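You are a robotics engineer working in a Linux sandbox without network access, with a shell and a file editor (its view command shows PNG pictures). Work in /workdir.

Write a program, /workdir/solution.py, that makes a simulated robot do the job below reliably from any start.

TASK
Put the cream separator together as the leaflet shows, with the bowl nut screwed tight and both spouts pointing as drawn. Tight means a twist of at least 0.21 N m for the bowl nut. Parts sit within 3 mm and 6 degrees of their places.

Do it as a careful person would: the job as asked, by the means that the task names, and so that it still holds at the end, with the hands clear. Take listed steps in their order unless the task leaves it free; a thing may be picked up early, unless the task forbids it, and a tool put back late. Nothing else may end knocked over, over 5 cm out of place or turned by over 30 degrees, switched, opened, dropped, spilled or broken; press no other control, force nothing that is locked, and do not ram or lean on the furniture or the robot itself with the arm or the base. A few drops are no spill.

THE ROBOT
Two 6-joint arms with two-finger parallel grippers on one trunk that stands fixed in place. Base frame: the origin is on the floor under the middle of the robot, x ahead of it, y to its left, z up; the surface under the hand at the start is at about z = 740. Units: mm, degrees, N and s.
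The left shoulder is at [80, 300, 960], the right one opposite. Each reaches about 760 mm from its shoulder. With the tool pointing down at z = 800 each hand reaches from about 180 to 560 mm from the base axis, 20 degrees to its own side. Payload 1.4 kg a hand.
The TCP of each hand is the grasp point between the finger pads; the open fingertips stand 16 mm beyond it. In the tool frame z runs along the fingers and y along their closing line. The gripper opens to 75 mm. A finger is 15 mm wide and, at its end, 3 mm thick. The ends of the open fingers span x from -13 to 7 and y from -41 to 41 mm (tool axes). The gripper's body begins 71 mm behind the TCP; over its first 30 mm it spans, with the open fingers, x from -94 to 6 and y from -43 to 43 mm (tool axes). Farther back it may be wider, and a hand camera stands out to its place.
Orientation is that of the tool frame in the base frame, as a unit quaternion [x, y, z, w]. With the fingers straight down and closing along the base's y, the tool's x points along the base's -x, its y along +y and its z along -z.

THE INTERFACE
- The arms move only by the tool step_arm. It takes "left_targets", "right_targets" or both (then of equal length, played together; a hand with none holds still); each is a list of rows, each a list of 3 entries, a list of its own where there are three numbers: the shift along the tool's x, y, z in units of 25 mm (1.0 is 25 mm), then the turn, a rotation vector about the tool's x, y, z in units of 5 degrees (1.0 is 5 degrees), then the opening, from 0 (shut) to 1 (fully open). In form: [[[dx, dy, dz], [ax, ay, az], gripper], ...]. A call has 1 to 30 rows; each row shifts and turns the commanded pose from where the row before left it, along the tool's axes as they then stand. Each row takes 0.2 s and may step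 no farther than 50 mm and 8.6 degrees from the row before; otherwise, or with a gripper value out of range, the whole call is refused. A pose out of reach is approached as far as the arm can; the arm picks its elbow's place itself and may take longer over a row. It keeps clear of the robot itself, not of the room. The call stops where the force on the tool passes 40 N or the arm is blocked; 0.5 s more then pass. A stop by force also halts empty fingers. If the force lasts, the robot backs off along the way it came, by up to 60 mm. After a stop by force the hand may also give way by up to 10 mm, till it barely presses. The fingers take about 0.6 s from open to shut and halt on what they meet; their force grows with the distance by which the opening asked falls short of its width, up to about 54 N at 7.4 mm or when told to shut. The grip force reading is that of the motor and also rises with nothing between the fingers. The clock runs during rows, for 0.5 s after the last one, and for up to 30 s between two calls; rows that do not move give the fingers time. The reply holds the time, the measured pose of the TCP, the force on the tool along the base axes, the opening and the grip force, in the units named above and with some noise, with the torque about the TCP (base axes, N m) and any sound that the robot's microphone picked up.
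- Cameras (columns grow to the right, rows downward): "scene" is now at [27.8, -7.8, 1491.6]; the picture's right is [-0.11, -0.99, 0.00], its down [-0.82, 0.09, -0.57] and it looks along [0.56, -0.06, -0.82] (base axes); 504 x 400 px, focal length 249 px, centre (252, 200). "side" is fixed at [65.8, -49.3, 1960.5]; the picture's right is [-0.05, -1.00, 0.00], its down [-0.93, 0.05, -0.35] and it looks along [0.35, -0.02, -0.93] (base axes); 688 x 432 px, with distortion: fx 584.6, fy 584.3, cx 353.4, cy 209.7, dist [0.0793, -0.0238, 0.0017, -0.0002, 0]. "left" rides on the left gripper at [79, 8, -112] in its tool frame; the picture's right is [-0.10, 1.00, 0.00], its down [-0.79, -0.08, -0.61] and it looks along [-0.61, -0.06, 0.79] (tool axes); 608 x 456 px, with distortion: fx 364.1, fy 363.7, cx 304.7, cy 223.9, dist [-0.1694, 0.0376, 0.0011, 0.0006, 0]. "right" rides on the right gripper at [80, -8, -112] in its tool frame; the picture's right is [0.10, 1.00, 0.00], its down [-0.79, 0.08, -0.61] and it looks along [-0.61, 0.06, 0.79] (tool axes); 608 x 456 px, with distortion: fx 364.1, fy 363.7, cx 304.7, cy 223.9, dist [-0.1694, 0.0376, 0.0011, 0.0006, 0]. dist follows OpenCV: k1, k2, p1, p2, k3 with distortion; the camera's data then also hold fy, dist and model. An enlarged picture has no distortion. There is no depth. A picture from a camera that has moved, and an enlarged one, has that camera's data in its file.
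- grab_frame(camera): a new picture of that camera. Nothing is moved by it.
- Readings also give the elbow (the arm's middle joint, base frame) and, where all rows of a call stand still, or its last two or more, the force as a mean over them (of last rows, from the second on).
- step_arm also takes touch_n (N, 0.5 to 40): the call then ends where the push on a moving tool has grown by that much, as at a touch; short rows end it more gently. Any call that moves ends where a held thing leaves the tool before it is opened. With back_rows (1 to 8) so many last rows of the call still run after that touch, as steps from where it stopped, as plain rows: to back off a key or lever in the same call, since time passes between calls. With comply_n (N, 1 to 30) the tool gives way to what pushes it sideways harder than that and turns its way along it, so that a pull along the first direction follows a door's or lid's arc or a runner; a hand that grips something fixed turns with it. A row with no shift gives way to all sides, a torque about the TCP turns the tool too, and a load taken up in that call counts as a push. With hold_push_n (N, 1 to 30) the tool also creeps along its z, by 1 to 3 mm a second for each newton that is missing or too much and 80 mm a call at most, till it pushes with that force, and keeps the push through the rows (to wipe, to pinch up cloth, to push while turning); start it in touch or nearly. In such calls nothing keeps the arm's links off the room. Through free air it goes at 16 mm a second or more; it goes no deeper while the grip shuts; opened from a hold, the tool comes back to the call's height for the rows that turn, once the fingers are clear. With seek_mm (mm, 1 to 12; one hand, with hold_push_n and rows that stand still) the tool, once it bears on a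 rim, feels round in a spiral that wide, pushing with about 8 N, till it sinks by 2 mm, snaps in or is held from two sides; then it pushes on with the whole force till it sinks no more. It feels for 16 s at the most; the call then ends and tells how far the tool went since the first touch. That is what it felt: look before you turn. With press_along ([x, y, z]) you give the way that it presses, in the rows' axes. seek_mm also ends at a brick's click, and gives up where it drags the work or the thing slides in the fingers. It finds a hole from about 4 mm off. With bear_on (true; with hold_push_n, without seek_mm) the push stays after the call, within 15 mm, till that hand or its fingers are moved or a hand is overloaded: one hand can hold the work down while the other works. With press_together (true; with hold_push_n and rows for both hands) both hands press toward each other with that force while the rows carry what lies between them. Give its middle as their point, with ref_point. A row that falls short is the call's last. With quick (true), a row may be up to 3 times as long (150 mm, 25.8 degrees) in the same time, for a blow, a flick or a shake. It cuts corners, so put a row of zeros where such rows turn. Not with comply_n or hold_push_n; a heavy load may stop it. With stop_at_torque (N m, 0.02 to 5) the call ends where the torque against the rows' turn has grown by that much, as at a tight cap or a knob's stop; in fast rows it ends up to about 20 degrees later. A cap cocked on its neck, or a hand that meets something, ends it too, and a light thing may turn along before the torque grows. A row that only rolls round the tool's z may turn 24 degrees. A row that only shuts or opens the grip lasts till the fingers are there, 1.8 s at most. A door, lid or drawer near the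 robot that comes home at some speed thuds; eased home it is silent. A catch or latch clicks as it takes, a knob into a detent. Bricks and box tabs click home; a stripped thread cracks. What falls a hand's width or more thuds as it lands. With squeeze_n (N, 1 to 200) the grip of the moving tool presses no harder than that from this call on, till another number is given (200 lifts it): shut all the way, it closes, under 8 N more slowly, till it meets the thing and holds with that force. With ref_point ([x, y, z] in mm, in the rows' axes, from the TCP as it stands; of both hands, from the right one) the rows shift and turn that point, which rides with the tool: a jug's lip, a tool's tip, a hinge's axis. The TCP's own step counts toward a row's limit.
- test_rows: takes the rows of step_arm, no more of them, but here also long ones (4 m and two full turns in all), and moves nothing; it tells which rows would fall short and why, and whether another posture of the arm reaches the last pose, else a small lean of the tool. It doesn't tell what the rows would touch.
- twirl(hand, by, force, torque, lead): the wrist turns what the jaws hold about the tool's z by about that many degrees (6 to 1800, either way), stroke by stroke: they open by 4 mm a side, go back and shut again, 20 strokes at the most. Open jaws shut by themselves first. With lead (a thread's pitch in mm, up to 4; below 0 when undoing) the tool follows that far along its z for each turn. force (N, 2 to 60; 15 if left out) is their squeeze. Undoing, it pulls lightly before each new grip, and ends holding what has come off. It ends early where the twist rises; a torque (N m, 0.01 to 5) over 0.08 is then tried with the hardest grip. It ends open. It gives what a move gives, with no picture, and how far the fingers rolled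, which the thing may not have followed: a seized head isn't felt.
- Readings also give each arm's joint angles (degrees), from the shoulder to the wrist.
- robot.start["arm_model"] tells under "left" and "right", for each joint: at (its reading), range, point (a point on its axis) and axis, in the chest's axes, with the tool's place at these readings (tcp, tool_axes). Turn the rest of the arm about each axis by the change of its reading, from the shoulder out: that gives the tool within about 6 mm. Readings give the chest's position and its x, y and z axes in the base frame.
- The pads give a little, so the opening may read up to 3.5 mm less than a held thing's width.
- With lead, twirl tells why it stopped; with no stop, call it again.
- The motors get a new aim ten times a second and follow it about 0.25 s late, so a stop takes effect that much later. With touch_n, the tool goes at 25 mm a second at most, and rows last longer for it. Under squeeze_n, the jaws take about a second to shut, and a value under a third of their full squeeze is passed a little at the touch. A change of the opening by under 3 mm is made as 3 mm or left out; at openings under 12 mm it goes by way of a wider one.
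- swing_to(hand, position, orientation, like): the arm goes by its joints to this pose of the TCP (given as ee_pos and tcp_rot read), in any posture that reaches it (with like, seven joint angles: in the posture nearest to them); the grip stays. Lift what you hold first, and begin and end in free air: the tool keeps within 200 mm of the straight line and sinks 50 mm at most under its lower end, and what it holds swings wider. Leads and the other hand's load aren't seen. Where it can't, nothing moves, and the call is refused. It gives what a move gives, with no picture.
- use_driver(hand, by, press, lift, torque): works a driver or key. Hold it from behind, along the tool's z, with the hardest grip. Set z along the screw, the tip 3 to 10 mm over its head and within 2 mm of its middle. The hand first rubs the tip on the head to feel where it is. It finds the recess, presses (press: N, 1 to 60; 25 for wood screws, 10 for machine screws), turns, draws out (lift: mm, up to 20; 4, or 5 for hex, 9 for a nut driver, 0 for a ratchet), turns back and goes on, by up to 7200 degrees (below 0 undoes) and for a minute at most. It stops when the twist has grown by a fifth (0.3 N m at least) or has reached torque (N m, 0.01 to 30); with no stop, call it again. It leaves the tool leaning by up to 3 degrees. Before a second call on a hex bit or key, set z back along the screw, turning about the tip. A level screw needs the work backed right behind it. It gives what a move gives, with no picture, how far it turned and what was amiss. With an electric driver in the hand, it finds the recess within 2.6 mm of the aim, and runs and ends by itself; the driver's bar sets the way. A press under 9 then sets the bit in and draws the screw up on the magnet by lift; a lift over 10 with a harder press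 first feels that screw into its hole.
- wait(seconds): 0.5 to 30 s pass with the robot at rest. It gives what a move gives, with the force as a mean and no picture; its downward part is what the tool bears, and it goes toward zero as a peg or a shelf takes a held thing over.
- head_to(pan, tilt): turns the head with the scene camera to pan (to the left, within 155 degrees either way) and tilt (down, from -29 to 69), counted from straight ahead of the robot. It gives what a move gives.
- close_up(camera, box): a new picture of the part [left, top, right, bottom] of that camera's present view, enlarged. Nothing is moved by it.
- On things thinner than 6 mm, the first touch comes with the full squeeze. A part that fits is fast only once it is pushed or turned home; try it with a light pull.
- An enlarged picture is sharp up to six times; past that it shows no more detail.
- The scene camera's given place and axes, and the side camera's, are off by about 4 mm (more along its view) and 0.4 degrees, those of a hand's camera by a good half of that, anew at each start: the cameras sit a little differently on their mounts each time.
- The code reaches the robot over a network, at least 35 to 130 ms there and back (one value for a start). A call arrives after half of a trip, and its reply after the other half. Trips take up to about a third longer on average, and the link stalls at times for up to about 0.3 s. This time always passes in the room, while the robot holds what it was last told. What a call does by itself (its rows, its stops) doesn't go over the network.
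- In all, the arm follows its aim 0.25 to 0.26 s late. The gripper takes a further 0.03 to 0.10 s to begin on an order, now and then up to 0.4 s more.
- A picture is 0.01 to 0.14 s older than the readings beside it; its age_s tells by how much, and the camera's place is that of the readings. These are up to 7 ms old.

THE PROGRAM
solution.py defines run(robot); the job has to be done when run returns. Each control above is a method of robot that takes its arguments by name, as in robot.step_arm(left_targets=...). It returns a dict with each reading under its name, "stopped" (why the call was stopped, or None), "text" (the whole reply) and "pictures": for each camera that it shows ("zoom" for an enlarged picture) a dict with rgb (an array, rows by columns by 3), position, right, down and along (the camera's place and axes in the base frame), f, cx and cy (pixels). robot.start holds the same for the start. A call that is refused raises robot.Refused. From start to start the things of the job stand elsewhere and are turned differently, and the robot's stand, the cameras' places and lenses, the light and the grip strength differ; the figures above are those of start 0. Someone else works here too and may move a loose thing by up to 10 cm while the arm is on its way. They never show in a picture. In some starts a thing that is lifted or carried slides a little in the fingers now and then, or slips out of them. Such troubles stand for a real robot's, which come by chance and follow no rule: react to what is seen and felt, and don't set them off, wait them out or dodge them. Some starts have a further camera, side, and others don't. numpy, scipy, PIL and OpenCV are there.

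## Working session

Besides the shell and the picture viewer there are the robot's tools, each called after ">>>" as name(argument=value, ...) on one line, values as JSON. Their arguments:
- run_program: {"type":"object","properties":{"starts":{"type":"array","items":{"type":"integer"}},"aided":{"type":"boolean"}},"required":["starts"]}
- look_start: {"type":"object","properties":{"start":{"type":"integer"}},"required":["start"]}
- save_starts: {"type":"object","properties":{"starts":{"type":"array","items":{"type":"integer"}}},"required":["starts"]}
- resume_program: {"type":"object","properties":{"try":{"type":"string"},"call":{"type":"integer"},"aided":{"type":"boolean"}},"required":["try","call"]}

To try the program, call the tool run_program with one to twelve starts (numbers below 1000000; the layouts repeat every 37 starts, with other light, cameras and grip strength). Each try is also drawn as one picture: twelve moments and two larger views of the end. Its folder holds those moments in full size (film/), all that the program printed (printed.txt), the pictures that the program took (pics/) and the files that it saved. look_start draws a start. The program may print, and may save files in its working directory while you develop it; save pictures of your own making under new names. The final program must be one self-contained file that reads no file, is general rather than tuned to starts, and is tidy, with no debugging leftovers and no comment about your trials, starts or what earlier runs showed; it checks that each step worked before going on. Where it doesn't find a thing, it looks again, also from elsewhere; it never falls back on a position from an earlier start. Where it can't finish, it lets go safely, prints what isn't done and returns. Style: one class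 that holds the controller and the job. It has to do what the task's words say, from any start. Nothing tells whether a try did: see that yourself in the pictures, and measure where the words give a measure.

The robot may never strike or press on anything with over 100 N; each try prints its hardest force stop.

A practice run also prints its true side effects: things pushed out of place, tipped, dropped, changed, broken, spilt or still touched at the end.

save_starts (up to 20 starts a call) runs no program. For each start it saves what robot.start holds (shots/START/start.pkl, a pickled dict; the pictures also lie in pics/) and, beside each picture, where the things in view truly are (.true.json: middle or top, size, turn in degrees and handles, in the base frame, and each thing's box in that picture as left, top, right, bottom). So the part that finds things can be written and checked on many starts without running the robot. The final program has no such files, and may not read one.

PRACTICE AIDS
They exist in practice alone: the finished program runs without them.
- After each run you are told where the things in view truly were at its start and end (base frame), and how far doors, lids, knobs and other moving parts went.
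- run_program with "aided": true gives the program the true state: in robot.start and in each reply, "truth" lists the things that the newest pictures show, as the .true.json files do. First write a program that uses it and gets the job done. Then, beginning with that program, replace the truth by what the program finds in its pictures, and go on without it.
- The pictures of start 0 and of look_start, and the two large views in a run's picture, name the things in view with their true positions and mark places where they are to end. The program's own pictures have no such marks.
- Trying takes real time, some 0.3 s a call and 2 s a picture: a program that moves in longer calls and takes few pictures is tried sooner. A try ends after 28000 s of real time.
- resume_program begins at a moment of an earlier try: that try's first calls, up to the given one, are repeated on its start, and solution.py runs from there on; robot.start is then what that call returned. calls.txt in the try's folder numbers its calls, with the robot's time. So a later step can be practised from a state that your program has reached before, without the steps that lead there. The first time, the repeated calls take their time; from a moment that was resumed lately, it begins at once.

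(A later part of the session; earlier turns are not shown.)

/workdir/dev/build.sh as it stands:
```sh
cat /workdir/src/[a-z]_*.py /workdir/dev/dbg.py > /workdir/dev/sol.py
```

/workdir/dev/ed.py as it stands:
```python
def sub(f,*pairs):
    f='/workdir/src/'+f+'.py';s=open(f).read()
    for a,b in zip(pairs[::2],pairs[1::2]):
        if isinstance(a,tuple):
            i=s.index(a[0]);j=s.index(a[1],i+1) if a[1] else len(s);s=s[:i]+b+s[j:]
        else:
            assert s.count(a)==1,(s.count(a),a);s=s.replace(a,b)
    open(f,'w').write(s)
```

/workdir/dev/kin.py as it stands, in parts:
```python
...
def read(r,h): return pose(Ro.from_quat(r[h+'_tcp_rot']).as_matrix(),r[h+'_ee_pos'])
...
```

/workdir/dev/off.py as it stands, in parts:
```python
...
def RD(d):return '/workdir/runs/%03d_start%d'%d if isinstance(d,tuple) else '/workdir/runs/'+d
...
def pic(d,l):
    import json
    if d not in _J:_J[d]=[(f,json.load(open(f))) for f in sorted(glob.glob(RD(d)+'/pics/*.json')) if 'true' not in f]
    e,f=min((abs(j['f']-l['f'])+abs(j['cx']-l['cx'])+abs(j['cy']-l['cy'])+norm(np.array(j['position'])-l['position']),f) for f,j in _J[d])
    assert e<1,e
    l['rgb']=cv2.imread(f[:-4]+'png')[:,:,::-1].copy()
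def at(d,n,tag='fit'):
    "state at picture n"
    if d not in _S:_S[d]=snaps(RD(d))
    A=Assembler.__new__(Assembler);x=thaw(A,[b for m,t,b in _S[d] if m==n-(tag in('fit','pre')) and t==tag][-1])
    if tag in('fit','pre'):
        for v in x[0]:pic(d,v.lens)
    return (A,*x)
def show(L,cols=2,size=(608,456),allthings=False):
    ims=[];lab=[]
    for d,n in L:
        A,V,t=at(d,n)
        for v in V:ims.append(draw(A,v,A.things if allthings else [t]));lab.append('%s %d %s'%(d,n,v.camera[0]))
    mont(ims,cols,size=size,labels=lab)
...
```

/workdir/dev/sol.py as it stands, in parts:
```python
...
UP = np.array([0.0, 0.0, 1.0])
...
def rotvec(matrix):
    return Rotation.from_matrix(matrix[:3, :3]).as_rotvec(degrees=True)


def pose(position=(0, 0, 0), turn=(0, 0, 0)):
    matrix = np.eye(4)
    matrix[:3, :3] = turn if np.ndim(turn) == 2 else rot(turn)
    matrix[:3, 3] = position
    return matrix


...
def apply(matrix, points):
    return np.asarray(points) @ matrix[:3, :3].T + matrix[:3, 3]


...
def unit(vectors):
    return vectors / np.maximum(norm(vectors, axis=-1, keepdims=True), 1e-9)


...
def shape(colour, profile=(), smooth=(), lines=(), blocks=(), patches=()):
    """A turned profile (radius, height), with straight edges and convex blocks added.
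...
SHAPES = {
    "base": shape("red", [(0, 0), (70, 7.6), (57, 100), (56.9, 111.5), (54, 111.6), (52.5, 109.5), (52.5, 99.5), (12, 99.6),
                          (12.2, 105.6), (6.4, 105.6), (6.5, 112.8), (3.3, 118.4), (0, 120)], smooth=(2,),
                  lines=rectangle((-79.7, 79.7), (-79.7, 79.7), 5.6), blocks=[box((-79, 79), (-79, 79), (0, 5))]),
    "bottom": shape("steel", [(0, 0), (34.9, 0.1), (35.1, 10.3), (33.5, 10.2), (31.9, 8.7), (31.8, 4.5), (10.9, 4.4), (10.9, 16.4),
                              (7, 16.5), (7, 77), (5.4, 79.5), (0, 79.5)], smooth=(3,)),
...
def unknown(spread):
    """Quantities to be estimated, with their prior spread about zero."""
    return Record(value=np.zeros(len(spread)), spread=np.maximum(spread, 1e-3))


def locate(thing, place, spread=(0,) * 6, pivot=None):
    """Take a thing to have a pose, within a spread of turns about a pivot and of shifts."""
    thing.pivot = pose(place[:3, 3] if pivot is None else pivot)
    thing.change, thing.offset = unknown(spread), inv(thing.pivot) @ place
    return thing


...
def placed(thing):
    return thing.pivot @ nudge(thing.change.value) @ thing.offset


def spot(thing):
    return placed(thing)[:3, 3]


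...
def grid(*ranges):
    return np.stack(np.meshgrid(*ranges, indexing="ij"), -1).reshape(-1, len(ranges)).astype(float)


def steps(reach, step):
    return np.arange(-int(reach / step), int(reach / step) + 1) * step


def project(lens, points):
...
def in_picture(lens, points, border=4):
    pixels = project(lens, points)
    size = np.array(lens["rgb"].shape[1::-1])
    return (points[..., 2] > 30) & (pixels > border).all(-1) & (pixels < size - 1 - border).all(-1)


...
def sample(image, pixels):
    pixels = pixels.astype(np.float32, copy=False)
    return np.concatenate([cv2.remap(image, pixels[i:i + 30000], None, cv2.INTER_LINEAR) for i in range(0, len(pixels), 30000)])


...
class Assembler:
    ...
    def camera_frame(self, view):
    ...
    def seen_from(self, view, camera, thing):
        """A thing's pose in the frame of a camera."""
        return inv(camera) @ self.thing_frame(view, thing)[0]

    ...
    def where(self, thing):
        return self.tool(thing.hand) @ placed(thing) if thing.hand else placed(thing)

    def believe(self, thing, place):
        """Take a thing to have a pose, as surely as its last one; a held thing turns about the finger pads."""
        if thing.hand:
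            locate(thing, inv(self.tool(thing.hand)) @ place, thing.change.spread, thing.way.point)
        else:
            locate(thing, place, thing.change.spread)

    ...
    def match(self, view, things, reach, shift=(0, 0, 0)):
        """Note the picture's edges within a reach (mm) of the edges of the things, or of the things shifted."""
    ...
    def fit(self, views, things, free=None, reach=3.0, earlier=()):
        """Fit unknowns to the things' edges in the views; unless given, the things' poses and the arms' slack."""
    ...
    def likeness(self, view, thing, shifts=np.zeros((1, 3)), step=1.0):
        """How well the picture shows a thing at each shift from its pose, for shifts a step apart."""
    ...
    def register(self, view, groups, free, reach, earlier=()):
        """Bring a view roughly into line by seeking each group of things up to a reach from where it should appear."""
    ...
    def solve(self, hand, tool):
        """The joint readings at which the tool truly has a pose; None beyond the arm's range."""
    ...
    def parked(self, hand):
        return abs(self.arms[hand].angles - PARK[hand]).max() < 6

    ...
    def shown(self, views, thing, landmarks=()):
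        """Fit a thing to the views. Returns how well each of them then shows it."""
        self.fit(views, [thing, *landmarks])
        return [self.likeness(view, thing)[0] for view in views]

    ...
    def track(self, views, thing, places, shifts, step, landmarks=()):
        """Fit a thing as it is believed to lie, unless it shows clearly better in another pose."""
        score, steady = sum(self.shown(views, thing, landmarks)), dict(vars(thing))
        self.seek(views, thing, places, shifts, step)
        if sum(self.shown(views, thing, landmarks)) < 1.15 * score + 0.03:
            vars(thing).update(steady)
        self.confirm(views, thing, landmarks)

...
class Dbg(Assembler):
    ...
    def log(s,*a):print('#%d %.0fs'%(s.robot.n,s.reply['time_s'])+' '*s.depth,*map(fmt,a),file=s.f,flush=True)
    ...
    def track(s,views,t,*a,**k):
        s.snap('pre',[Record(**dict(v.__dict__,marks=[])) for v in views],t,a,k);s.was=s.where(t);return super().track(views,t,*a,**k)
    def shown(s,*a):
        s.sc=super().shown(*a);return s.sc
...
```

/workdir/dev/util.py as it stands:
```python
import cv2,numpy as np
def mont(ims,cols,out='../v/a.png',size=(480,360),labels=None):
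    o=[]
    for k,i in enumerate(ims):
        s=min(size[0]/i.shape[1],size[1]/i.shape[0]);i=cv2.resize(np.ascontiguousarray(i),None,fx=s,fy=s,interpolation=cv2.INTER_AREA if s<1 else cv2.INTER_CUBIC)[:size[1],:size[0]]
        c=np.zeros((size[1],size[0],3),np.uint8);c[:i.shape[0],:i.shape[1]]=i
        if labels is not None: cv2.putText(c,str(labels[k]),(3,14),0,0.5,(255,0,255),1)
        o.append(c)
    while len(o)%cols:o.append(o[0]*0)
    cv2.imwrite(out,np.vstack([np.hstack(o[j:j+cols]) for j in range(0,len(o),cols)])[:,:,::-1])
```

View /workdir/v/a.png

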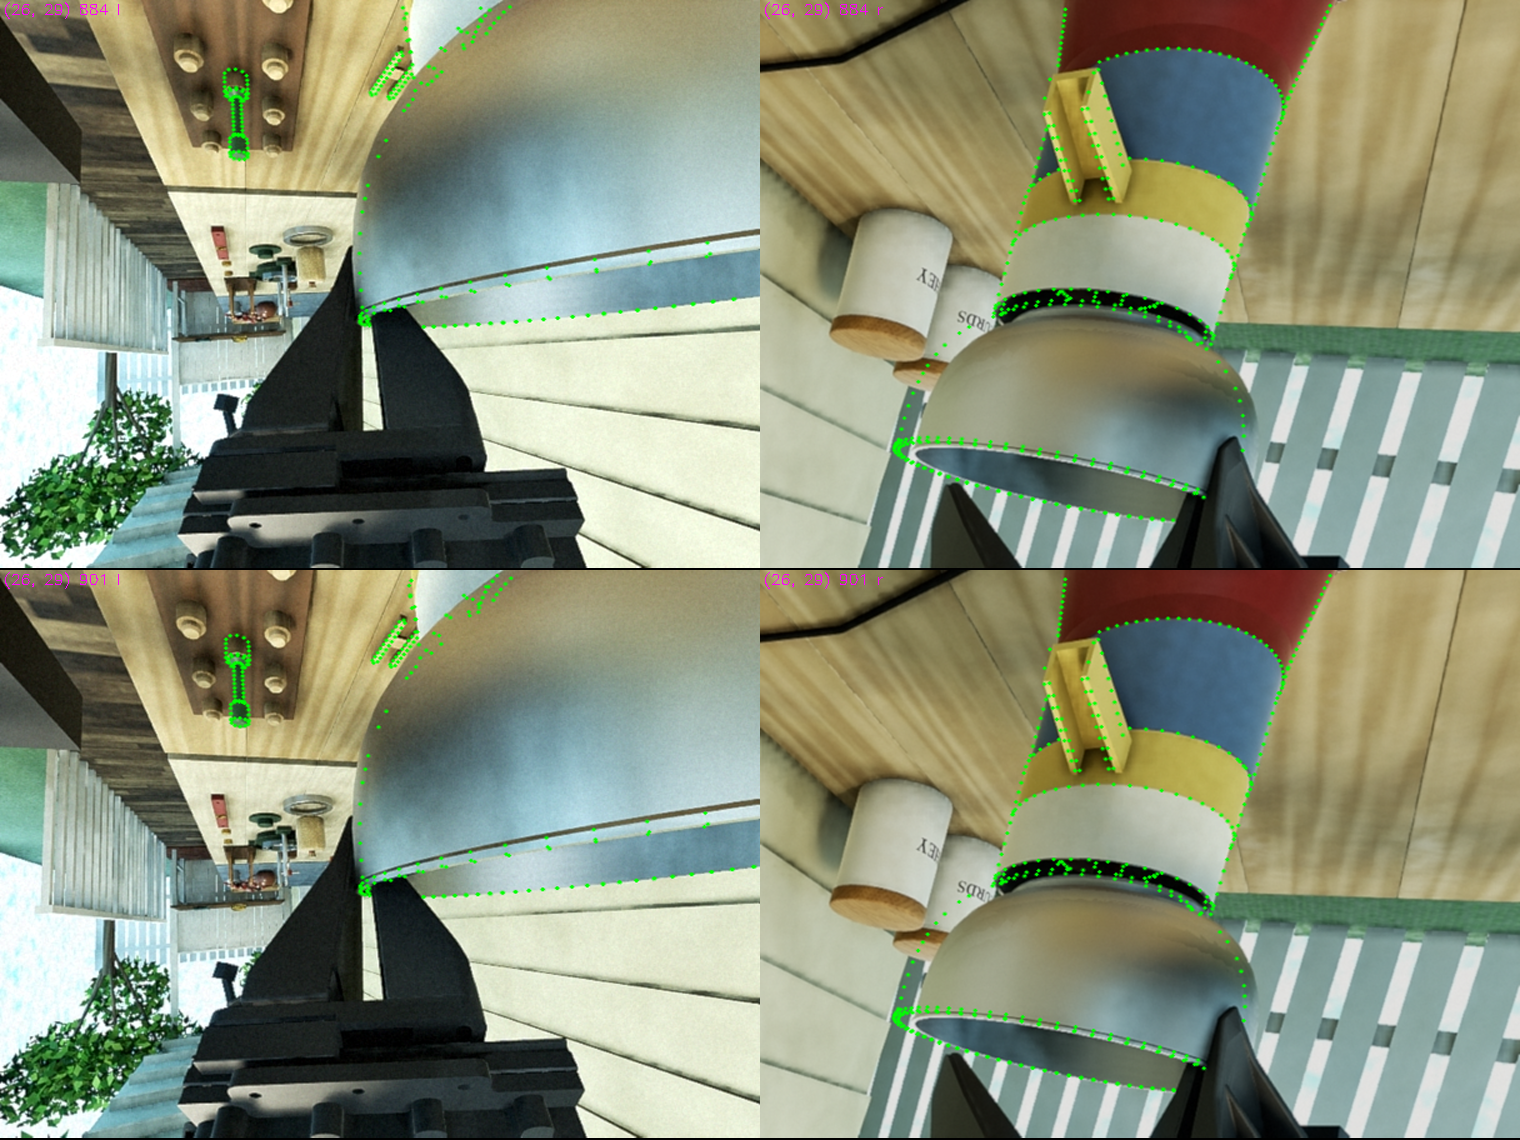

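```bash
cd /workdir/dev; cat > t.py <<'EOF'
from off import *
import re
for s in (29,31,30,25,3,27,28,32):
  d=(26,s);L=[int(m[1]) for m in re.finditer(r'see tank pic(\d+)',open(RD(d)+'/log.txt').read())]
  for n in L[1:4]+L[-1:]:
    A,V,t=at(d,n);W=A.where(t);out=[]
    s0=[A.likeness(v,t)[0] for v in V];keep=dict(vars(t));sl=[v.postures[v.camera].slack.value.copy() for v in V]
    for dx,dy,dz in product((-7,0,7),(-7,0,7),(0,3)):
        t.change=unknown((2,4,3,5,5,4));A.believe(t,pose((dx,dy,dz))@W)
        A.fit(V,[t],[t.change],4);A.fit(V,[t],[t.change],2)
        out.append((sum(A.likeness(v,t)[0] for v in V),[A.likeness(v,t)[0] for v in V],(A.where(t)-W)[:3,3],rotvec(A.where(t)@inv(W))))
    b=max(out,key=lambda o:o[0]);print(s,n,t.hand,np.array(s0),'->',np.array(b[1]),b[2].round(1),b[3].round(1))
EOF
NB=1 python t.py
```

```text
29 856 left [0.35] -> [0.38] [-5.8 -1.1  0.7] [-0.1  0.2  1.5]
29 859 left [0.45 0.19] -> [0.45 0.32] [-4.4  4.9 -0.1] [-0.3 -0.2 -0.7]
29 868 left [0.49 0.3 ] -> [0.38 0.5 ] [-6.2  4.4 -0.2] [-0.3 -0.3 -0.6]
29 970 None [0.52 0.51] -> [0.45 0.61] [0.9 3.3 0.1] [-0.7  0.1 -0. ]
31 880 left [0.32] -> [0.33] [0.5 2.6 1.3] [ 0.5 -0.8 -0.2]
31 883 left [0.47 0.41] -> [0.46 0.41] [-0.2 -0.4  0. ] [-0.  0. -0.]
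31 893 left [0.47 0.47] -> [0.48 0.48] [-0.3 -0.4  0. ] [-0. -0. -0.]
31 947 None [0.54 0.54] -> [0.52 0.6 ] [ 1.2  2.9 -0. ] [-0.6  0.2 -0. ]
30 1048 left [0.34] -> [0.49] [-7.5 -2.9  1.6] [-0.3 -0.9 -0.5]
30 1051 left [0.42 0.35] -> [0.42 0.35] [-0.1 -0.  -0. ] [-0.   0.1  0. ]
30 1060 left [0.45 0.39] -> [0.43 0.39] [-0.7  0.4 -0.2] [-0.   0.1 -0.2]
30 1095 None [0.39 0.64] -> [0.4  0.64] [-0.1  0.1  0.1] [-0.   0.1 -0. ]
25 979 left [0.32] -> [0.34] [-1.9 -0.9  0.4] [-0.1  0.1  0.5]
25 982 left [0.42 0.26] -> [0.38 0.34] [-0.5 -1.3 -0.9] [-0.7 -0.5 -2.6]
25 988 left [0.47 0.42] -> [0.48 0.42] [-0.2 -0.4  0. ] [-0.  0. -0.]
25 1004 None [0.54 0.48] -> [0.51 0.57] [0.4 3.1 0.3] [-0.6  0.2  0. ]
3 870 left [0.29] -> [0.34] [ 4.4 -3.8 -1.9] [-1.5  1.   0.6]
3 873 left [0.38 0.27] -> [0.38 0.42] [-0.9  9.7  0. ] [-0.4 -0.4  0.8]
3 879 left [0.35 0.35] -> [0.37 0.51] [0.1 7.7 0.8] [-0.7  0.7  1.1]
3 893 None [0.43 0.56] -> [0.42 0.56] [-0.2 -0.1 -0. ] [-0.1  0.  -0. ]
27 976 left [0.45] -> [0.45] [-0.3  0.4  0.1] [ 0.  0. -0.]
27 979 left [0.51 0.41] -> [0.52 0.41] [0.  0.1 0. ] [ 0. -0. -0.]
27 986 left [0.54 0.55] -> [0.54 0.54] [-0.1  0.1  0. ] [ 0.  0. -0.]
27 1005 None [0.44 0.62] -> [0.43 0.63] [ 0.2  1.2 -0.2] [ 0.   0.1 -0. ]
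28 905 left [0.45] -> [0.42] [-0.9  1.1  0.4] [ 0.1  0.2 -0.2]
28 908 left [0.4  0.52] -> [0.43 0.5 ] [-2.1 -2.1  0.1] [0.1 0.  1. ]
28 914 left [0.41 0.55] -> [0.42 0.59] [ 0.6  1.  -0.6] [-0.4 -0.3  0.5]
28 930 None [0.47 0.6 ] -> [0.45 0.64] [-0.5 -0.2  0.5] [-0.5  0.2  0. ]
32 910 left [0.46] -> [0.47] [-0.6 -0.3  0.2] [-0.   0.  -0.2]
32 913 left [0.5  0.53] -> [0.49 0.56] [-1.6 -2.8 -0.2] [-0.1 -0.1  1.2]
32 918 left [0.5  0.56] -> [0.5  0.56] [ 0.2 -0.1 -0. ] [-0.  -0.   0.1]
32 932 None [0.49 0.6 ] -> [0.49 0.6 ] [ 0.   0.1 -0. ] [ 0.  0. -0.]
```

```bash
cd /workdir/dev; cat > t.py <<'EOF'
from off import *
show([((26,29),970),((26,3),873)],2,size=(860,645),allthings=False)
EOF
NB=1 python t.py
```

```text
(no output)
```

View /workdir/v/a.png

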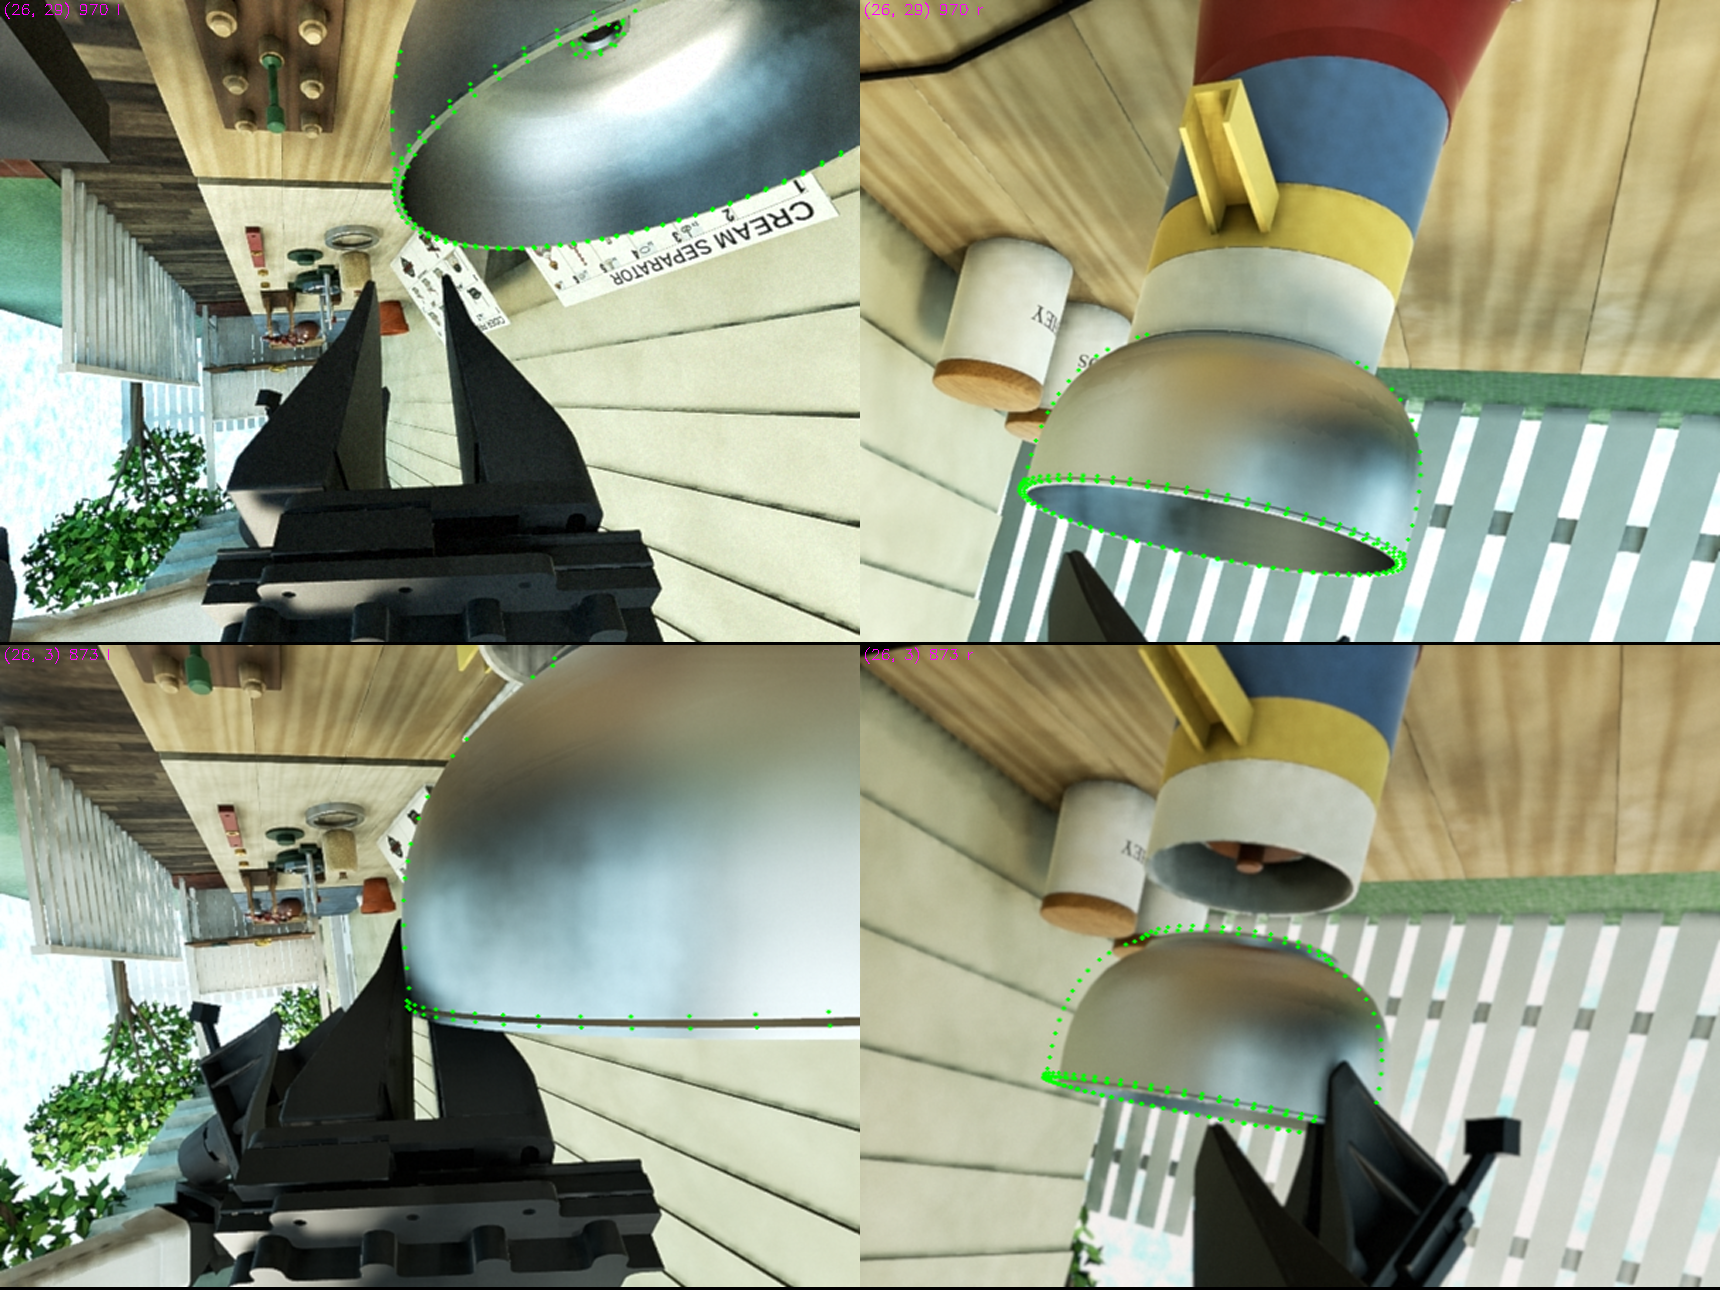

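```bash
cd /workdir/dev; cat > t.py <<'EOF'
from off import *
import re,sys
def variant(A,V,t,lm,mode):
    tool, known = A.tool(t.hand), A.where(t)
    pads, closing = apply(tool, t.way.point), tool[:3, 1]
    level = unit(np.cross(closing, UP))
    R=6+t.form.radius/10 if mode else 6
    shifts = grid(np.arange(-9, min(t.form.height, 24) - 2, 1.5), steps(R, 1.5)) @ [np.cross(closing, level), level]
    places = [pose(pads, swing * closing) @ pose(-pads) @ known for swing in steps(35, 5)]
    A.track(V,t,places,shifts,1.5,lm)
    if mode==2 and len(V)>1:
        own,other=sorted(V,key=lambda v:v.camera!=t.hand)
        A.register(other,[[t]],[t.change,own.postures[t.hand].slack],12,[own])
        A.shown(V,t,lm)
    return [A.likeness(v,t)[0] for v in V],level,closing
for s in (29,31,30,25,3,27,28,32):
  d=(26,s);L=[int(m[1]) for m in re.finditer(r'see tank pic(\d+).* d \[',open(RD(d)+'/log.txt').read())]
  for n in L[1:5]:
    o=[]
    for mode in (0,1,2):
        A,V,t,a,k=at(d,n,'pre');W=A.where(t)
        sc,lv,cl=variant(A,V,t,a[3] if len(a)>3 else (),mode);e=(A.where(t)-W)[:3,3]
        o.append('%s t%5.1f r%5.1f z%5.1f'%(np.array(sc),e@lv,e@cl,e[2]))
    print(s,n,' | '.join(o))
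EOF
NB=1 python t.py
```

```text
29 856 [0.35] t  3.8 r -1.9 z -2.4 | [0.35] t  3.8 r -1.9 z -2.4 | [0.35] t  3.8 r -1.9 z -2.4
29 859 [0.45 0.19] t -1.3 r  1.2 z  0.3 | [0.45 0.19] t -1.3 r  1.2 z  0.3 | [0.42 0.2 ] t -3.1 r  1.7 z  1.5
29 868 [0.49 0.3 ] t  0.9 r -1.5 z -1.7 | [0.49 0.3 ] t  0.9 r -1.5 z -1.7 | [0.51 0.44] t -4.7 r -4.3 z -1.6
29 884 [0.5  0.28] t  1.4 r  0.1 z -0.2 | [0.5  0.28] t  1.4 r  0.1 z -0.2 | [0.51 0.44] t -6.6 r -3.9 z -0.8
31 880 [0.32] t -0.4 r -1.3 z  0.2 | [0.32] t -0.4 r -1.3 z  0.2 | [0.32] t -0.4 r -1.3 z  0.2
31 883 [0.47 0.41] t -4.3 r -0.8 z -0.7 | [0.47 0.41] t -4.3 r -0.8 z -0.7 | [0.45 0.42] t -4.1 r -1.1 z -0.8
31 893 [0.47 0.47] t -0.4 r -0.3 z -0.3 | [0.47 0.47] t -0.4 r -0.3 z -0.3 | [0.45 0.49] t -0.1 r -0.7 z -0.4
31 910 [0.45 0.45] t -0.4 r  0.2 z  0.0 | [0.45 0.45] t -0.4 r  0.2 z  0.0 | [0.45 0.44] t -1.0 r  0.7 z -0.4
30 1048 [0.34] t  2.7 r  3.1 z -1.4 | [0.34] t  2.7 r  3.1 z -1.4 | [0.34] t  2.7 r  3.1 z -1.4
30 1051 [0.42 0.35] t -7.0 r  0.6 z -0.4 | [0.42 0.35] t -7.0 r  0.6 z -0.4 | [0.42 0.37] t -7.3 r  0.5 z -0.5
30 1060 [0.45 0.39] t -1.7 r  0.2 z -1.7 | [0.45 0.39] t -1.7 r  0.2 z -1.7 | [0.44 0.4 ] t -1.4 r  0.2 z -1.6
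30 1069 [0.47 0.42] t -0.6 r -0.1 z -0.4 | [0.47 0.42] t -0.6 r -0.1 z -0.4 | [0.47 0.43] t -0.5 r -0.1 z -0.3
25 979 [0.32] t -0.2 r -1.7 z  0.3 | [0.32] t -0.2 r -1.7 z  0.3 | [0.32] t -0.2 r -1.7 z  0.3
25 982 [0.42 0.26] t -0.8 r  0.0 z -0.7 | [0.42 0.26] t -0.8 r  0.0 z -0.7 | [0.42 0.26] t -0.8 r  0.1 z -0.7
25 988 [0.47 0.42] t -0.3 r -1.4 z -1.4 | [0.47 0.42] t -0.3 r -1.4 z -1.4 | [0.45 0.45] t  0.6 r -1.0 z -2.7
3 870 [0.29] t -2.6 r -3.3 z -2.4 | [0.29] t -2.6 r -3.3 z -2.4 | [0.29] t -2.6 r -3.3 z -2.4
3 873 [0.38 0.27] t  1.1 r -0.2 z  1.4 | [0.38 0.27] t  1.1 r -0.2 z  1.4 | [0.3 0.4] t -0.4 r -1.0 z  2.2
3 879 [0.35 0.35] t -0.2 r  0.9 z  1.2 | [0.35 0.35] t -0.2 r  0.9 z  1.2 | [0.31 0.48] t -1.5 r  0.4 z  1.7
27 976 [0.45] t -1.9 r  1.5 z  0.2 | [0.45] t -1.9 r  1.5 z  0.2 | [0.45] t -1.9 r  1.5 z  0.2
27 979 [0.51 0.41] t  1.0 r -0.3 z -0.7 | [0.51 0.41] t  1.0 r -0.3 z -0.7 | [0.51 0.41] t  1.1 r -0.3 z -0.7
27 986 [0.54 0.55] t -0.2 r  0.4 z -0.2 | [0.54 0.55] t -0.2 r  0.4 z -0.2 | [0.54 0.55] t -0.3 r  0.5 z -0.2
28 905 [0.45] t -2.0 r  0.9 z  1.6 | [0.45] t -2.0 r  0.9 z  1.6 | [0.45] t -2.0 r  0.9 z  1.6
28 908 [0.4  0.52] t  1.4 r -0.8 z -1.3 | [0.4  0.52] t  1.4 r -0.8 z -1.3 | [0.41 0.51] t  1.2 r -0.6 z -1.3
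28 914 [0.41 0.55] t -0.8 r -0.1 z -1.4 | [0.41 0.55] t -0.8 r -0.1 z -1.4 | [0.39 0.56] t -0.8 r -0.2 z -1.5
32 910 [0.46] t -1.0 r  1.4 z -0.2 | [0.46] t -1.0 r  1.4 z -0.2 | [0.46] t -1.0 r  1.4 z -0.2
32 913 [0.5  0.53] t  3.0 r  0.1 z -1.2 | [0.5  0.53] t  3.0 r  0.1 z -1.2 | [0.51 0.54] t  3.5 r -0.0 z -1.3
32 918 [0.5  0.56] t  0.6 r -0.0 z -0.3 | [0.5  0.56] t  0.6 r -0.0 z -0.3 | [0.5  0.55] t -0.6 r  0.2 z -0.2
```

```bash
cd /workdir/dev; cat > t.py <<'EOF'
from off import *
import re
ims=[];lab=[]
for s in (29,31,30,25,3,27,28,32):
  d=(26,s);L=[int(m[1]) for m in re.finditer(r'see tank pic(\d+)',open(RD(d)+'/log.txt').read())]
  for n in (L[0],L[2],L[-1]):
    A,V,t=at(d,n);v=V[0];C=A.camera_frame(v)[0];R=A.seen_from(v,C,t);eye=inv(R)[:3,3];az=np.arctan2(eye[1],eye[0])
    def P(r,z,a):return np.array([r*np.cos(a),r*np.sin(a),z])
    a=min((a for a in az+np.radians(np.arange(-60,61,3)) if in_picture(v.lens,apply(R,P(87.7,83,a)),50)),key=lambda a:abs(a-az),default=None)
    if a is None:continue
    c=P(87.7,83,a);ray=unit(eye-c);tan=np.array([-np.sin(a),np.cos(a),0]);up=unit(np.cross(ray,tan));up*=np.sign(up[2])
    el=np.degrees(np.arctan2(-up@unit(c*(1,1,0)),up[2]))
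    zz=np.arange(6,-6,-.05);img=np.stack([sample(v.lens['rgb'],project(v.lens,apply(R,P(87.7,83,a+b)+np.outer(zz,up)))[None])[0] for b in np.linspace(-.06,.06,120)],1)
    img=np.ascontiguousarray(img)
    for k in range(0,240,20):img[k,:8]=(255,0,0)
    ims.append(img);lab.append('%d e%.0f d%.0f'%(s,el,norm(eye-c)))
o=np.argsort([int(l.split()[1][1:]) for l in lab]);mont([ims[i] for i in o],12,size=(130,260),labels=[lab[i] for i in o])
EOF
NB=1 python t.py
```

```text
(no output)
```

View /workdir/v/a.png

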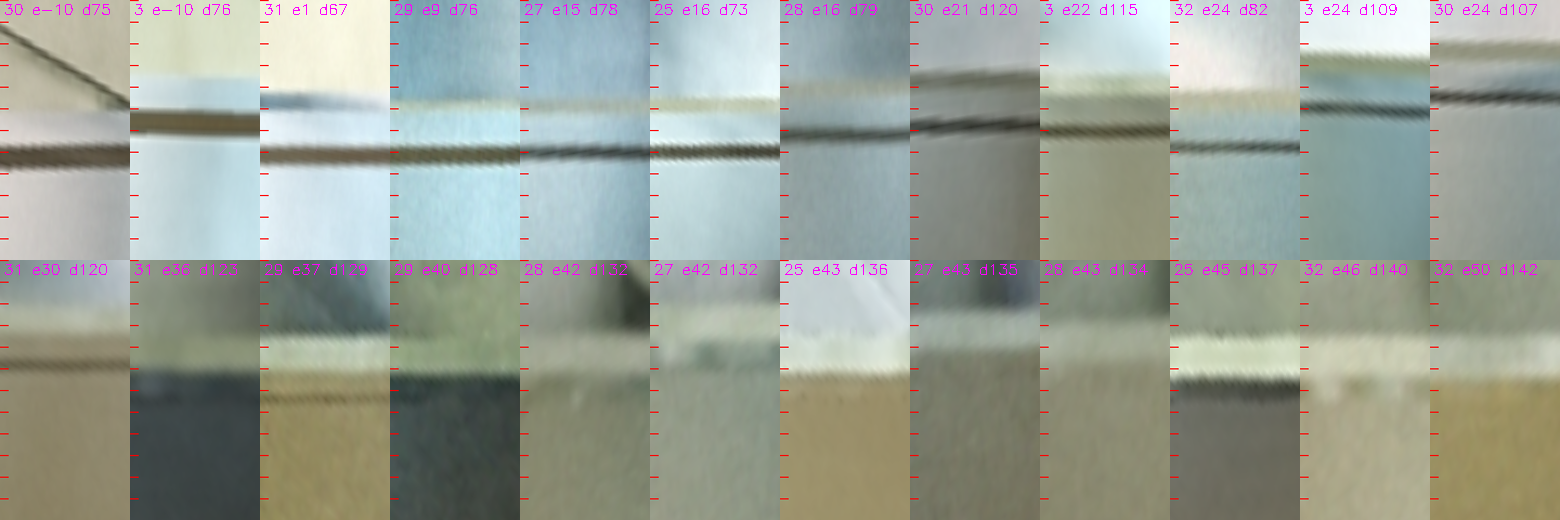

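```bash
cd /workdir/dev; cat > tankfit.py <<'EOF'
from off import *
import re,sol
P=np.array([(47.8, 0), (49.6, 0), (52, 3.1), (52, 6.5), (56.2, 6.5), (65.3, 12), (74.2, 21), (80.8, 33), (85, 48),(86.5, 63), (86.5, 81.5), (87.8, 82.4), (87.8, 84), (85.3, 84), (84.5, 63), (79, 34), (66, 14.5), (56, 9),(9.6, 9), (9.6, 26.5), (7.3, 26.5), (5.7, 25), (5.7, 6), (48, 6), (47.8, 0)])
SM=(0, 4, 5, 6, 7, 8, 9, 14, 15, 16, 17, 21)
def setp(P):SHAPES['tank'].__dict__.update(shape('steel',P,smooth=SM).__dict__)
setp(P)
D=[]
for s in (29,31,30,25,3,27,28,32):
    d=(26,s);txt=open(RD(d)+'/log.txt').read();L=[int(m[1]) for m in re.finditer(r'see tank pic(\d+)',txt)];M=[int(m[1]) for m in re.finditer(r'see plug pic(\d+)',txt)]
    for n in (L[-1],M[2],M[-1]):
        A,V,t=at(d,n);tank=[x for x in A.things if x.kind=='tank'][0];lm=[p for p in A.stack if p.kind not in('ring','disc','tank')]
        ch=[x for x in A.things if x.kind=='chamber'][0]
        locate(tank,pose(np.r_[spot(ch)[:2],spot(A.base)[2]+220]),(.1,.1,0,1,1,.2));D.append((s,n,A,V,tank,lm))
def resid():
    R=[]
    for s,n,A,V,t,lm in D:
        A.fit(V,[t]+lm,reach=2.5)
        for v in V:
            m=A.match(v,[t],2.5)[0];C=A.camera_frame(v)[0];rel=A.seen_from(v,C,t);p=m.points;r=np.hypot(p[:,0],p[:,1])
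            f=lambda q:((project(v.lens,apply(rel,q))-m.pixels)*m.normals).sum(1)
            dr=f(p+.01*unit(p*(1,1,0)))/.01;dz=f(p+(0,0,.01))/.01
            tr=m.strengths/(m.strengths+.12)/(1+(m.offsets/(1.2*m.scale))**2)**2;i=tr.argmax(1);k=np.arange(len(p))
            R.append(np.c_[r,p[:,2],abs(m.tangents[:,2])>1e-6,dr,dz,m.offsets[k,i],tr[k,i],0*r+m.scale,0*r+A.parked(v.camera)])
    return np.vstack(R)
for it in range(6):
    R=resid();new=P.copy()
    sil=R[(R[:,2]>0)&(R[:,0]>50)];o=[]
    for j in range(4,11):
        w=np.interp(sil[:,1],P[4:11,1],np.eye(7)[j-4])*sil[:,6]/sil[:,7]**2
        if w.sum()>0:
            nrm=unit((P[j+1]-P[j-1])[::-1]*(1,-1)) if j<10 else np.array([1.,0]);g=sil[:,3:5]@nrm;e=(w*g*sil[:,5]).sum()/((w*g*g).sum()+2);o.append('%d:%.2f(%.0f)'%(j,e,(w*g*g).sum()))
            if 4<j<10:new[j]+=e*nrm
    for j in (10,11,12,13,19,20):
        c=R[(R[:,2]==0)&(norm(R[:,:2]-P[j],axis=1)<.05)];w=c[:,6]/c[:,7]**2;G=c[:,3:5]
        e=np.linalg.solve((G.T*w)@G+5*np.eye(2),(G.T*w)@c[:,5]);o.append('%d:%s'%(j,e))
        new[j]+=e
    print(' '.join(o));P=new;setp(P)
    print('  score',np.mean([[A.likeness(v,t)[0] for v in V] for s,n,A,V,t,lm in D],0),'tank-ch',np.mean([spot(t)-spot([x for x in lm if x.kind=='chamber'][0]) for s,n,A,V,t,lm in D],0))
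print(P.round(1).tolist())
EOF
NB=1 python tankfit.py
```

```text
4:-0.17(16) 5:-0.19(46) 6:-0.20(55) 7:0.01(56) 8:0.14(52) 9:0.17(70) 10:0.12(36) 10:[-0.14  0.02] 11:[-0.16 -0.03] 12:[-0.07 -0.19] 13:[-0.13  0.08] 19:[-0.05  0.08] 20:[ 0.27 -0.33]
  score [0.51 0.55] tank-ch [ 0.22  0.01 36.02]
4:-0.12(17) 5:-0.09(49) 6:-0.11(60) 7:0.02(58) 8:0.09(57) 9:0.10(80) 10:0.13(39) 10:[-0.03  0.08] 11:[-0.12 -0.06] 12:[-0.05 -0.15] 13:[-0.07  0.07] 19:[-0.02  0.1 ] 20:[ 0.22 -0.2 ]
  score [0.53 0.57] tank-ch [ 0.22 -0.05 36.  ]
4:-0.12(17) 5:-0.06(51) 6:-0.07(64) 7:0.00(62) 8:0.05(61) 9:0.06(87) 10:0.10(42) 10:[-0.03  0.06] 11:[-0.17 -0.16] 12:[-0.08 -0.13] 13:[-0.05  0.1 ] 19:[-0.   0.1] 20:[ 0.12 -0.16]
  score [0.53 0.58] tank-ch [ 0.21  0.04 35.98]
4:-0.11(18) 5:-0.04(52) 6:-0.04(65) 7:-0.00(62) 8:0.02(63) 9:0.05(90) 10:0.09(45) 10:[-0.01  0.02] 11:[-0.14 -0.09] 12:[-0.08 -0.11] 13:[-0.05  0.1 ] 19:[0.   0.17] 20:[ 0.01 -0.11]
  score [0.53 0.59] tank-ch [ 0.24  0.08 35.97]
4:-0.09(19) 5:-0.01(55) 6:-0.01(66) 7:0.02(63) 8:0.02(64) 9:0.03(96) 10:0.09(51) 10:[-0.08 -0.06] 11:[-0.13 -0.07] 12:[-0.05 -0.09] 13:[-0.04  0.09] 19:[-0.04  0.2 ] 20:[-0.01 -0.02]
  score [0.54 0.59] tank-ch [ 0.18  0.09 35.97]
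4:-0.08(19) 5:-0.00(54) 6:-0.01(66) 7:0.01(64) 8:0.01(65) 9:0.03(93) 10:0.10(50) 10:[ 0.02 -0.03] 11:[-0.17 -0.13] 12:[-0.04 -0.06] 13:[-0.03  0.05] 19:[-0.03  0.14] 20:[-0.01  0.02]
  score [0.54 0.58] tank-ch [ 0.16  0.11 35.97]
[[47.8, 0.0], [49.6, 0.0], [52.0, 3.1], [52.0, 6.5], [56.2, 6.5], [65.1, 12.3], [73.8, 21.3], [80.9, 33.0], [85.3, 47.9], [86.9, 63.0], [86.2, 81.6], [86.9, 81.9], [87.4, 83.3], [84.9, 84.5], [84.5, 63.0], [79.0, 34.0], [66.0, 14.5], [56.0, 9.0], [9.6, 9.0], [9.5, 27.3], [7.9, 25.7], [5.7, 25.0], [5.7, 6.0], [48.0, 6.0], [47.8, 0.0]]
```

```bash
cd /workdir/dev; python - <<'EOF'
from ed import sub
sub('b_shapes',('    "tank": shape("steel"','    "plug": shape('),'''    "tank": shape("steel", [(47.8, 0), (49.6, 0), (52, 3.1), (52, 6.5), (56.2, 6.5), (65.1, 12.3), (73.8, 21.3), (80.9, 33), (85.3, 48),
                            (86.7, 63), (86.5, 81.5), (87.6, 82.3), (87.6, 83.9), (85.1, 84), (84.5, 63), (79, 34), (66, 14.5), (56, 9),
                            (9.6, 9), (9.5, 26.8), (7.6, 26.5), (5.7, 25), (5.7, 6), (48, 6), (47.8, 0)],
                  smooth=(0, 4, 5, 6, 7, 8, 9, 14, 15, 16, 17, 21)),
''')
EOF
cat > t.py <<'EOF'
from off import *
import re,sys
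def variant(A,V,t,lm,mode):
    tool, known = A.tool(t.hand), A.where(t)
    pads, closing = apply(tool, t.way.point), tool[:3, 1]
    level = unit(np.cross(closing, UP))
    shifts = grid(np.arange(-9, min(t.form.height, 24) - 2, 1.5), steps(6, 1.5)) @ [np.cross(closing, level), level]
    turns=[s*closing for s in steps(35,5)]
    if mode in(1,3):turns+=[y*UP for y in (-9,-6,-3,3,6,9)]
    places = [pose(pads, x) @ pose(-pads) @ known for x in turns]
    A.track(V,t,places,shifts,1.5,lm)
    if mode>=2 and len(V)>1:
        own,other=sorted(V,key=lambda v:v.camera!=t.hand)
        A.register(other,[[t]],[t.change,own.postures[t.hand].slack],12,[own])
        A.shown(V,t,lm)
    return [A.likeness(v,t)[0] for v in V],level,closing
for s in (29,31,30,25,3,27,28,32):
  d=(26,s);L=[int(m[1]) for m in re.finditer(r'see tank pic(\d+).* d \[',open(RD(d)+'/log.txt').read())]
  for mode in (0,1,2):
    o=[];H=None
    for n in L[1:5]:
        A,V,t,a,k=at(d,n,'pre')
        if H is None:H0=placed(t)
        else:locate(t,H,(1.5, 4, 1.5 if mode==0 else 3, 2, 1, 2),t.way.point)
        W=A.tool(t.hand)@H0
        sc,lv,cl=variant(A,V,t,a[3] if len(a)>3 else (),mode);e=(A.where(t)-W)[:3,3];H=placed(t)
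        o.append('%s t%5.1f r%5.1f z%5.1f'%(np.array(sc),e@lv,e@cl,e[2]))
    print(s,mode,' | '.join(o))
EOF
python t.py
```

```text
29 0 [0.35] t -7.5 r -2.7 z -1.2 | [0.48 0.3 ] t -6.7 r -2.5 z -1.4 | [0.49 0.46] t -5.9 r -4.1 z -3.1 | [0.52 0.37] t -5.2 r -4.2 z -1.6
29 1 [0.36] t -7.6 r -2.7 z -1.2 | [0.47 0.32] t -6.5 r -2.5 z -1.4 | [0.48 0.41] t -6.2 r -3.4 z -2.1 | [0.51 0.38] t -5.3 r -4.1 z -1.5
29 2 [0.35] t -7.5 r -2.7 z -1.2 | [0.45 0.29] t -6.0 r -1.8 z -0.8 | [0.48 0.47] t -5.2 r -4.4 z -3.4 | [0.5  0.43] t -3.8 r -5.7 z -3.1
31 0 [0.29] t -6.7 r -2.3 z  0.6 | [0.47 0.38] t -5.8 r -1.6 z -0.7 | [0.46 0.48] t -4.9 r -3.0 z -0.6 | [0.45 0.45] t -5.3 r -2.7 z -0.4
31 1 [0.29] t -6.7 r -2.3 z  0.6 | [0.47 0.38] t -5.8 r -1.7 z -0.7 | [0.46 0.48] t -4.8 r -3.0 z -0.6 | [0.45 0.45] t -5.3 r -2.8 z -0.4
31 2 [0.29] t -6.7 r -2.3 z  0.6 | [0.47 0.38] t -5.8 r -1.7 z -0.7 | [0.47 0.48] t -4.6 r -3.1 z -0.4 | [0.45 0.43] t -7.2 r -1.4 z -1.0
30 0 [0.37] t -1.5 r  1.1 z  1.3 | [0.4  0.31] t -4.0 r  3.0 z -0.8 | [0.45 0.41] t -6.1 r  3.0 z -2.1 | [0.48 0.43] t -6.1 r  2.7 z -0.6
30 1 [0.47] t -7.3 r  2.3 z  1.3 | [0.41 0.34] t -8.1 r  3.0 z -1.1 | [0.44 0.4 ] t -7.8 r  2.9 z -1.5 | [0.44 0.4 ] t -7.4 r  2.6 z -0.0
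30 2 [0.37] t -1.5 r  1.1 z  1.3 | [0.41 0.35] t -5.3 r  3.3 z -2.1 | [0.44 0.39] t -6.3 r  3.0 z -2.0 | [0.46 0.42] t -6.3 r  2.8 z -0.6
25 0 [0.36] t -1.4 r -1.7 z  0.5 | [0.47 0.27] t -1.1 r -1.5 z -0.2 | [0.48 0.4 ] t -1.3 r -2.5 z -1.0
25 1 [0.36] t -1.4 r -1.7 z  0.5 | [0.47 0.27] t -1.2 r -1.5 z -0.2 | [0.48 0.4 ] t -1.3 r -2.5 z -1.0
25 2 [0.36] t -1.4 r -1.7 z  0.5 | [0.47 0.28] t -1.0 r -1.6 z -0.2 | [0.48 0.43] t -1.1 r -2.8 z -1.2
3 0 [0.2] t -1.4 r -3.7 z -2.4 | [0.33 0.3 ] t -3.2 r -5.0 z  1.1 | [0.42 0.55] t -5.4 r -3.6 z  1.1
3 1 [0.4] t -9.1 r -1.5 z  2.4 | [0.56 0.29] t -8.0 r -2.3 z  0.6 | [0.56 0.44] t -7.0 r -2.7 z  0.8
3 2 [0.2] t -1.4 r -3.7 z -2.4 | [0.22 0.25] t -4.4 r -5.7 z -2.9 | [0.42 0.55] t -5.5 r -3.5 z  1.1
27 0 [0.43] t -2.5 r  1.4 z  0.3 | [0.45 0.38] t -1.1 r  1.9 z -0.5 | [0.46 0.51] t -1.3 r  2.2 z -0.3
27 1 [0.43] t -2.5 r  1.4 z  0.3 | [0.45 0.38] t -1.1 r  1.9 z -0.5 | [0.46 0.52] t -1.2 r  2.2 z -0.3
27 2 [0.43] t -2.5 r  1.4 z  0.3 | [0.45 0.38] t -1.1 r  1.8 z -0.6 | [0.46 0.52] t -1.2 r  2.2 z -0.4
28 0 [0.38] t -2.9 r  1.4 z  1.9 | [0.38 0.51] t -0.6 r  1.1 z -0.0 | [0.33 0.59] t -1.9 r -0.4 z -1.2
28 1 [0.38] t -2.9 r  1.4 z  1.9 | [0.42 0.44] t -2.2 r  1.7 z  0.5 | [0.33 0.58] t -2.1 r  0.6 z -1.4
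28 2 [0.38] t -2.9 r  1.4 z  1.9 | [0.41 0.47] t -1.5 r  1.8 z  0.3 | [0.35 0.58] t -2.3 r  0.1 z -1.4
32 0 [0.42] t -1.1 r  1.6 z -0.2 | [0.45 0.52] t  1.9 r  1.5 z -1.0 | [0.48 0.57] t  1.9 r  1.3 z -0.8
32 1 [0.42] t -1.1 r  1.6 z -0.2 | [0.46 0.52] t  1.9 r  1.5 z -1.0 | [0.48 0.56] t  2.0 r  1.3 z -0.8
32 2 [0.42] t -1.1 r  1.6 z -0.2 | [0.46 0.53] t  2.1 r  1.6 z -1.1 | [0.48 0.57] t  1.7 r  1.4 z -0.8
```

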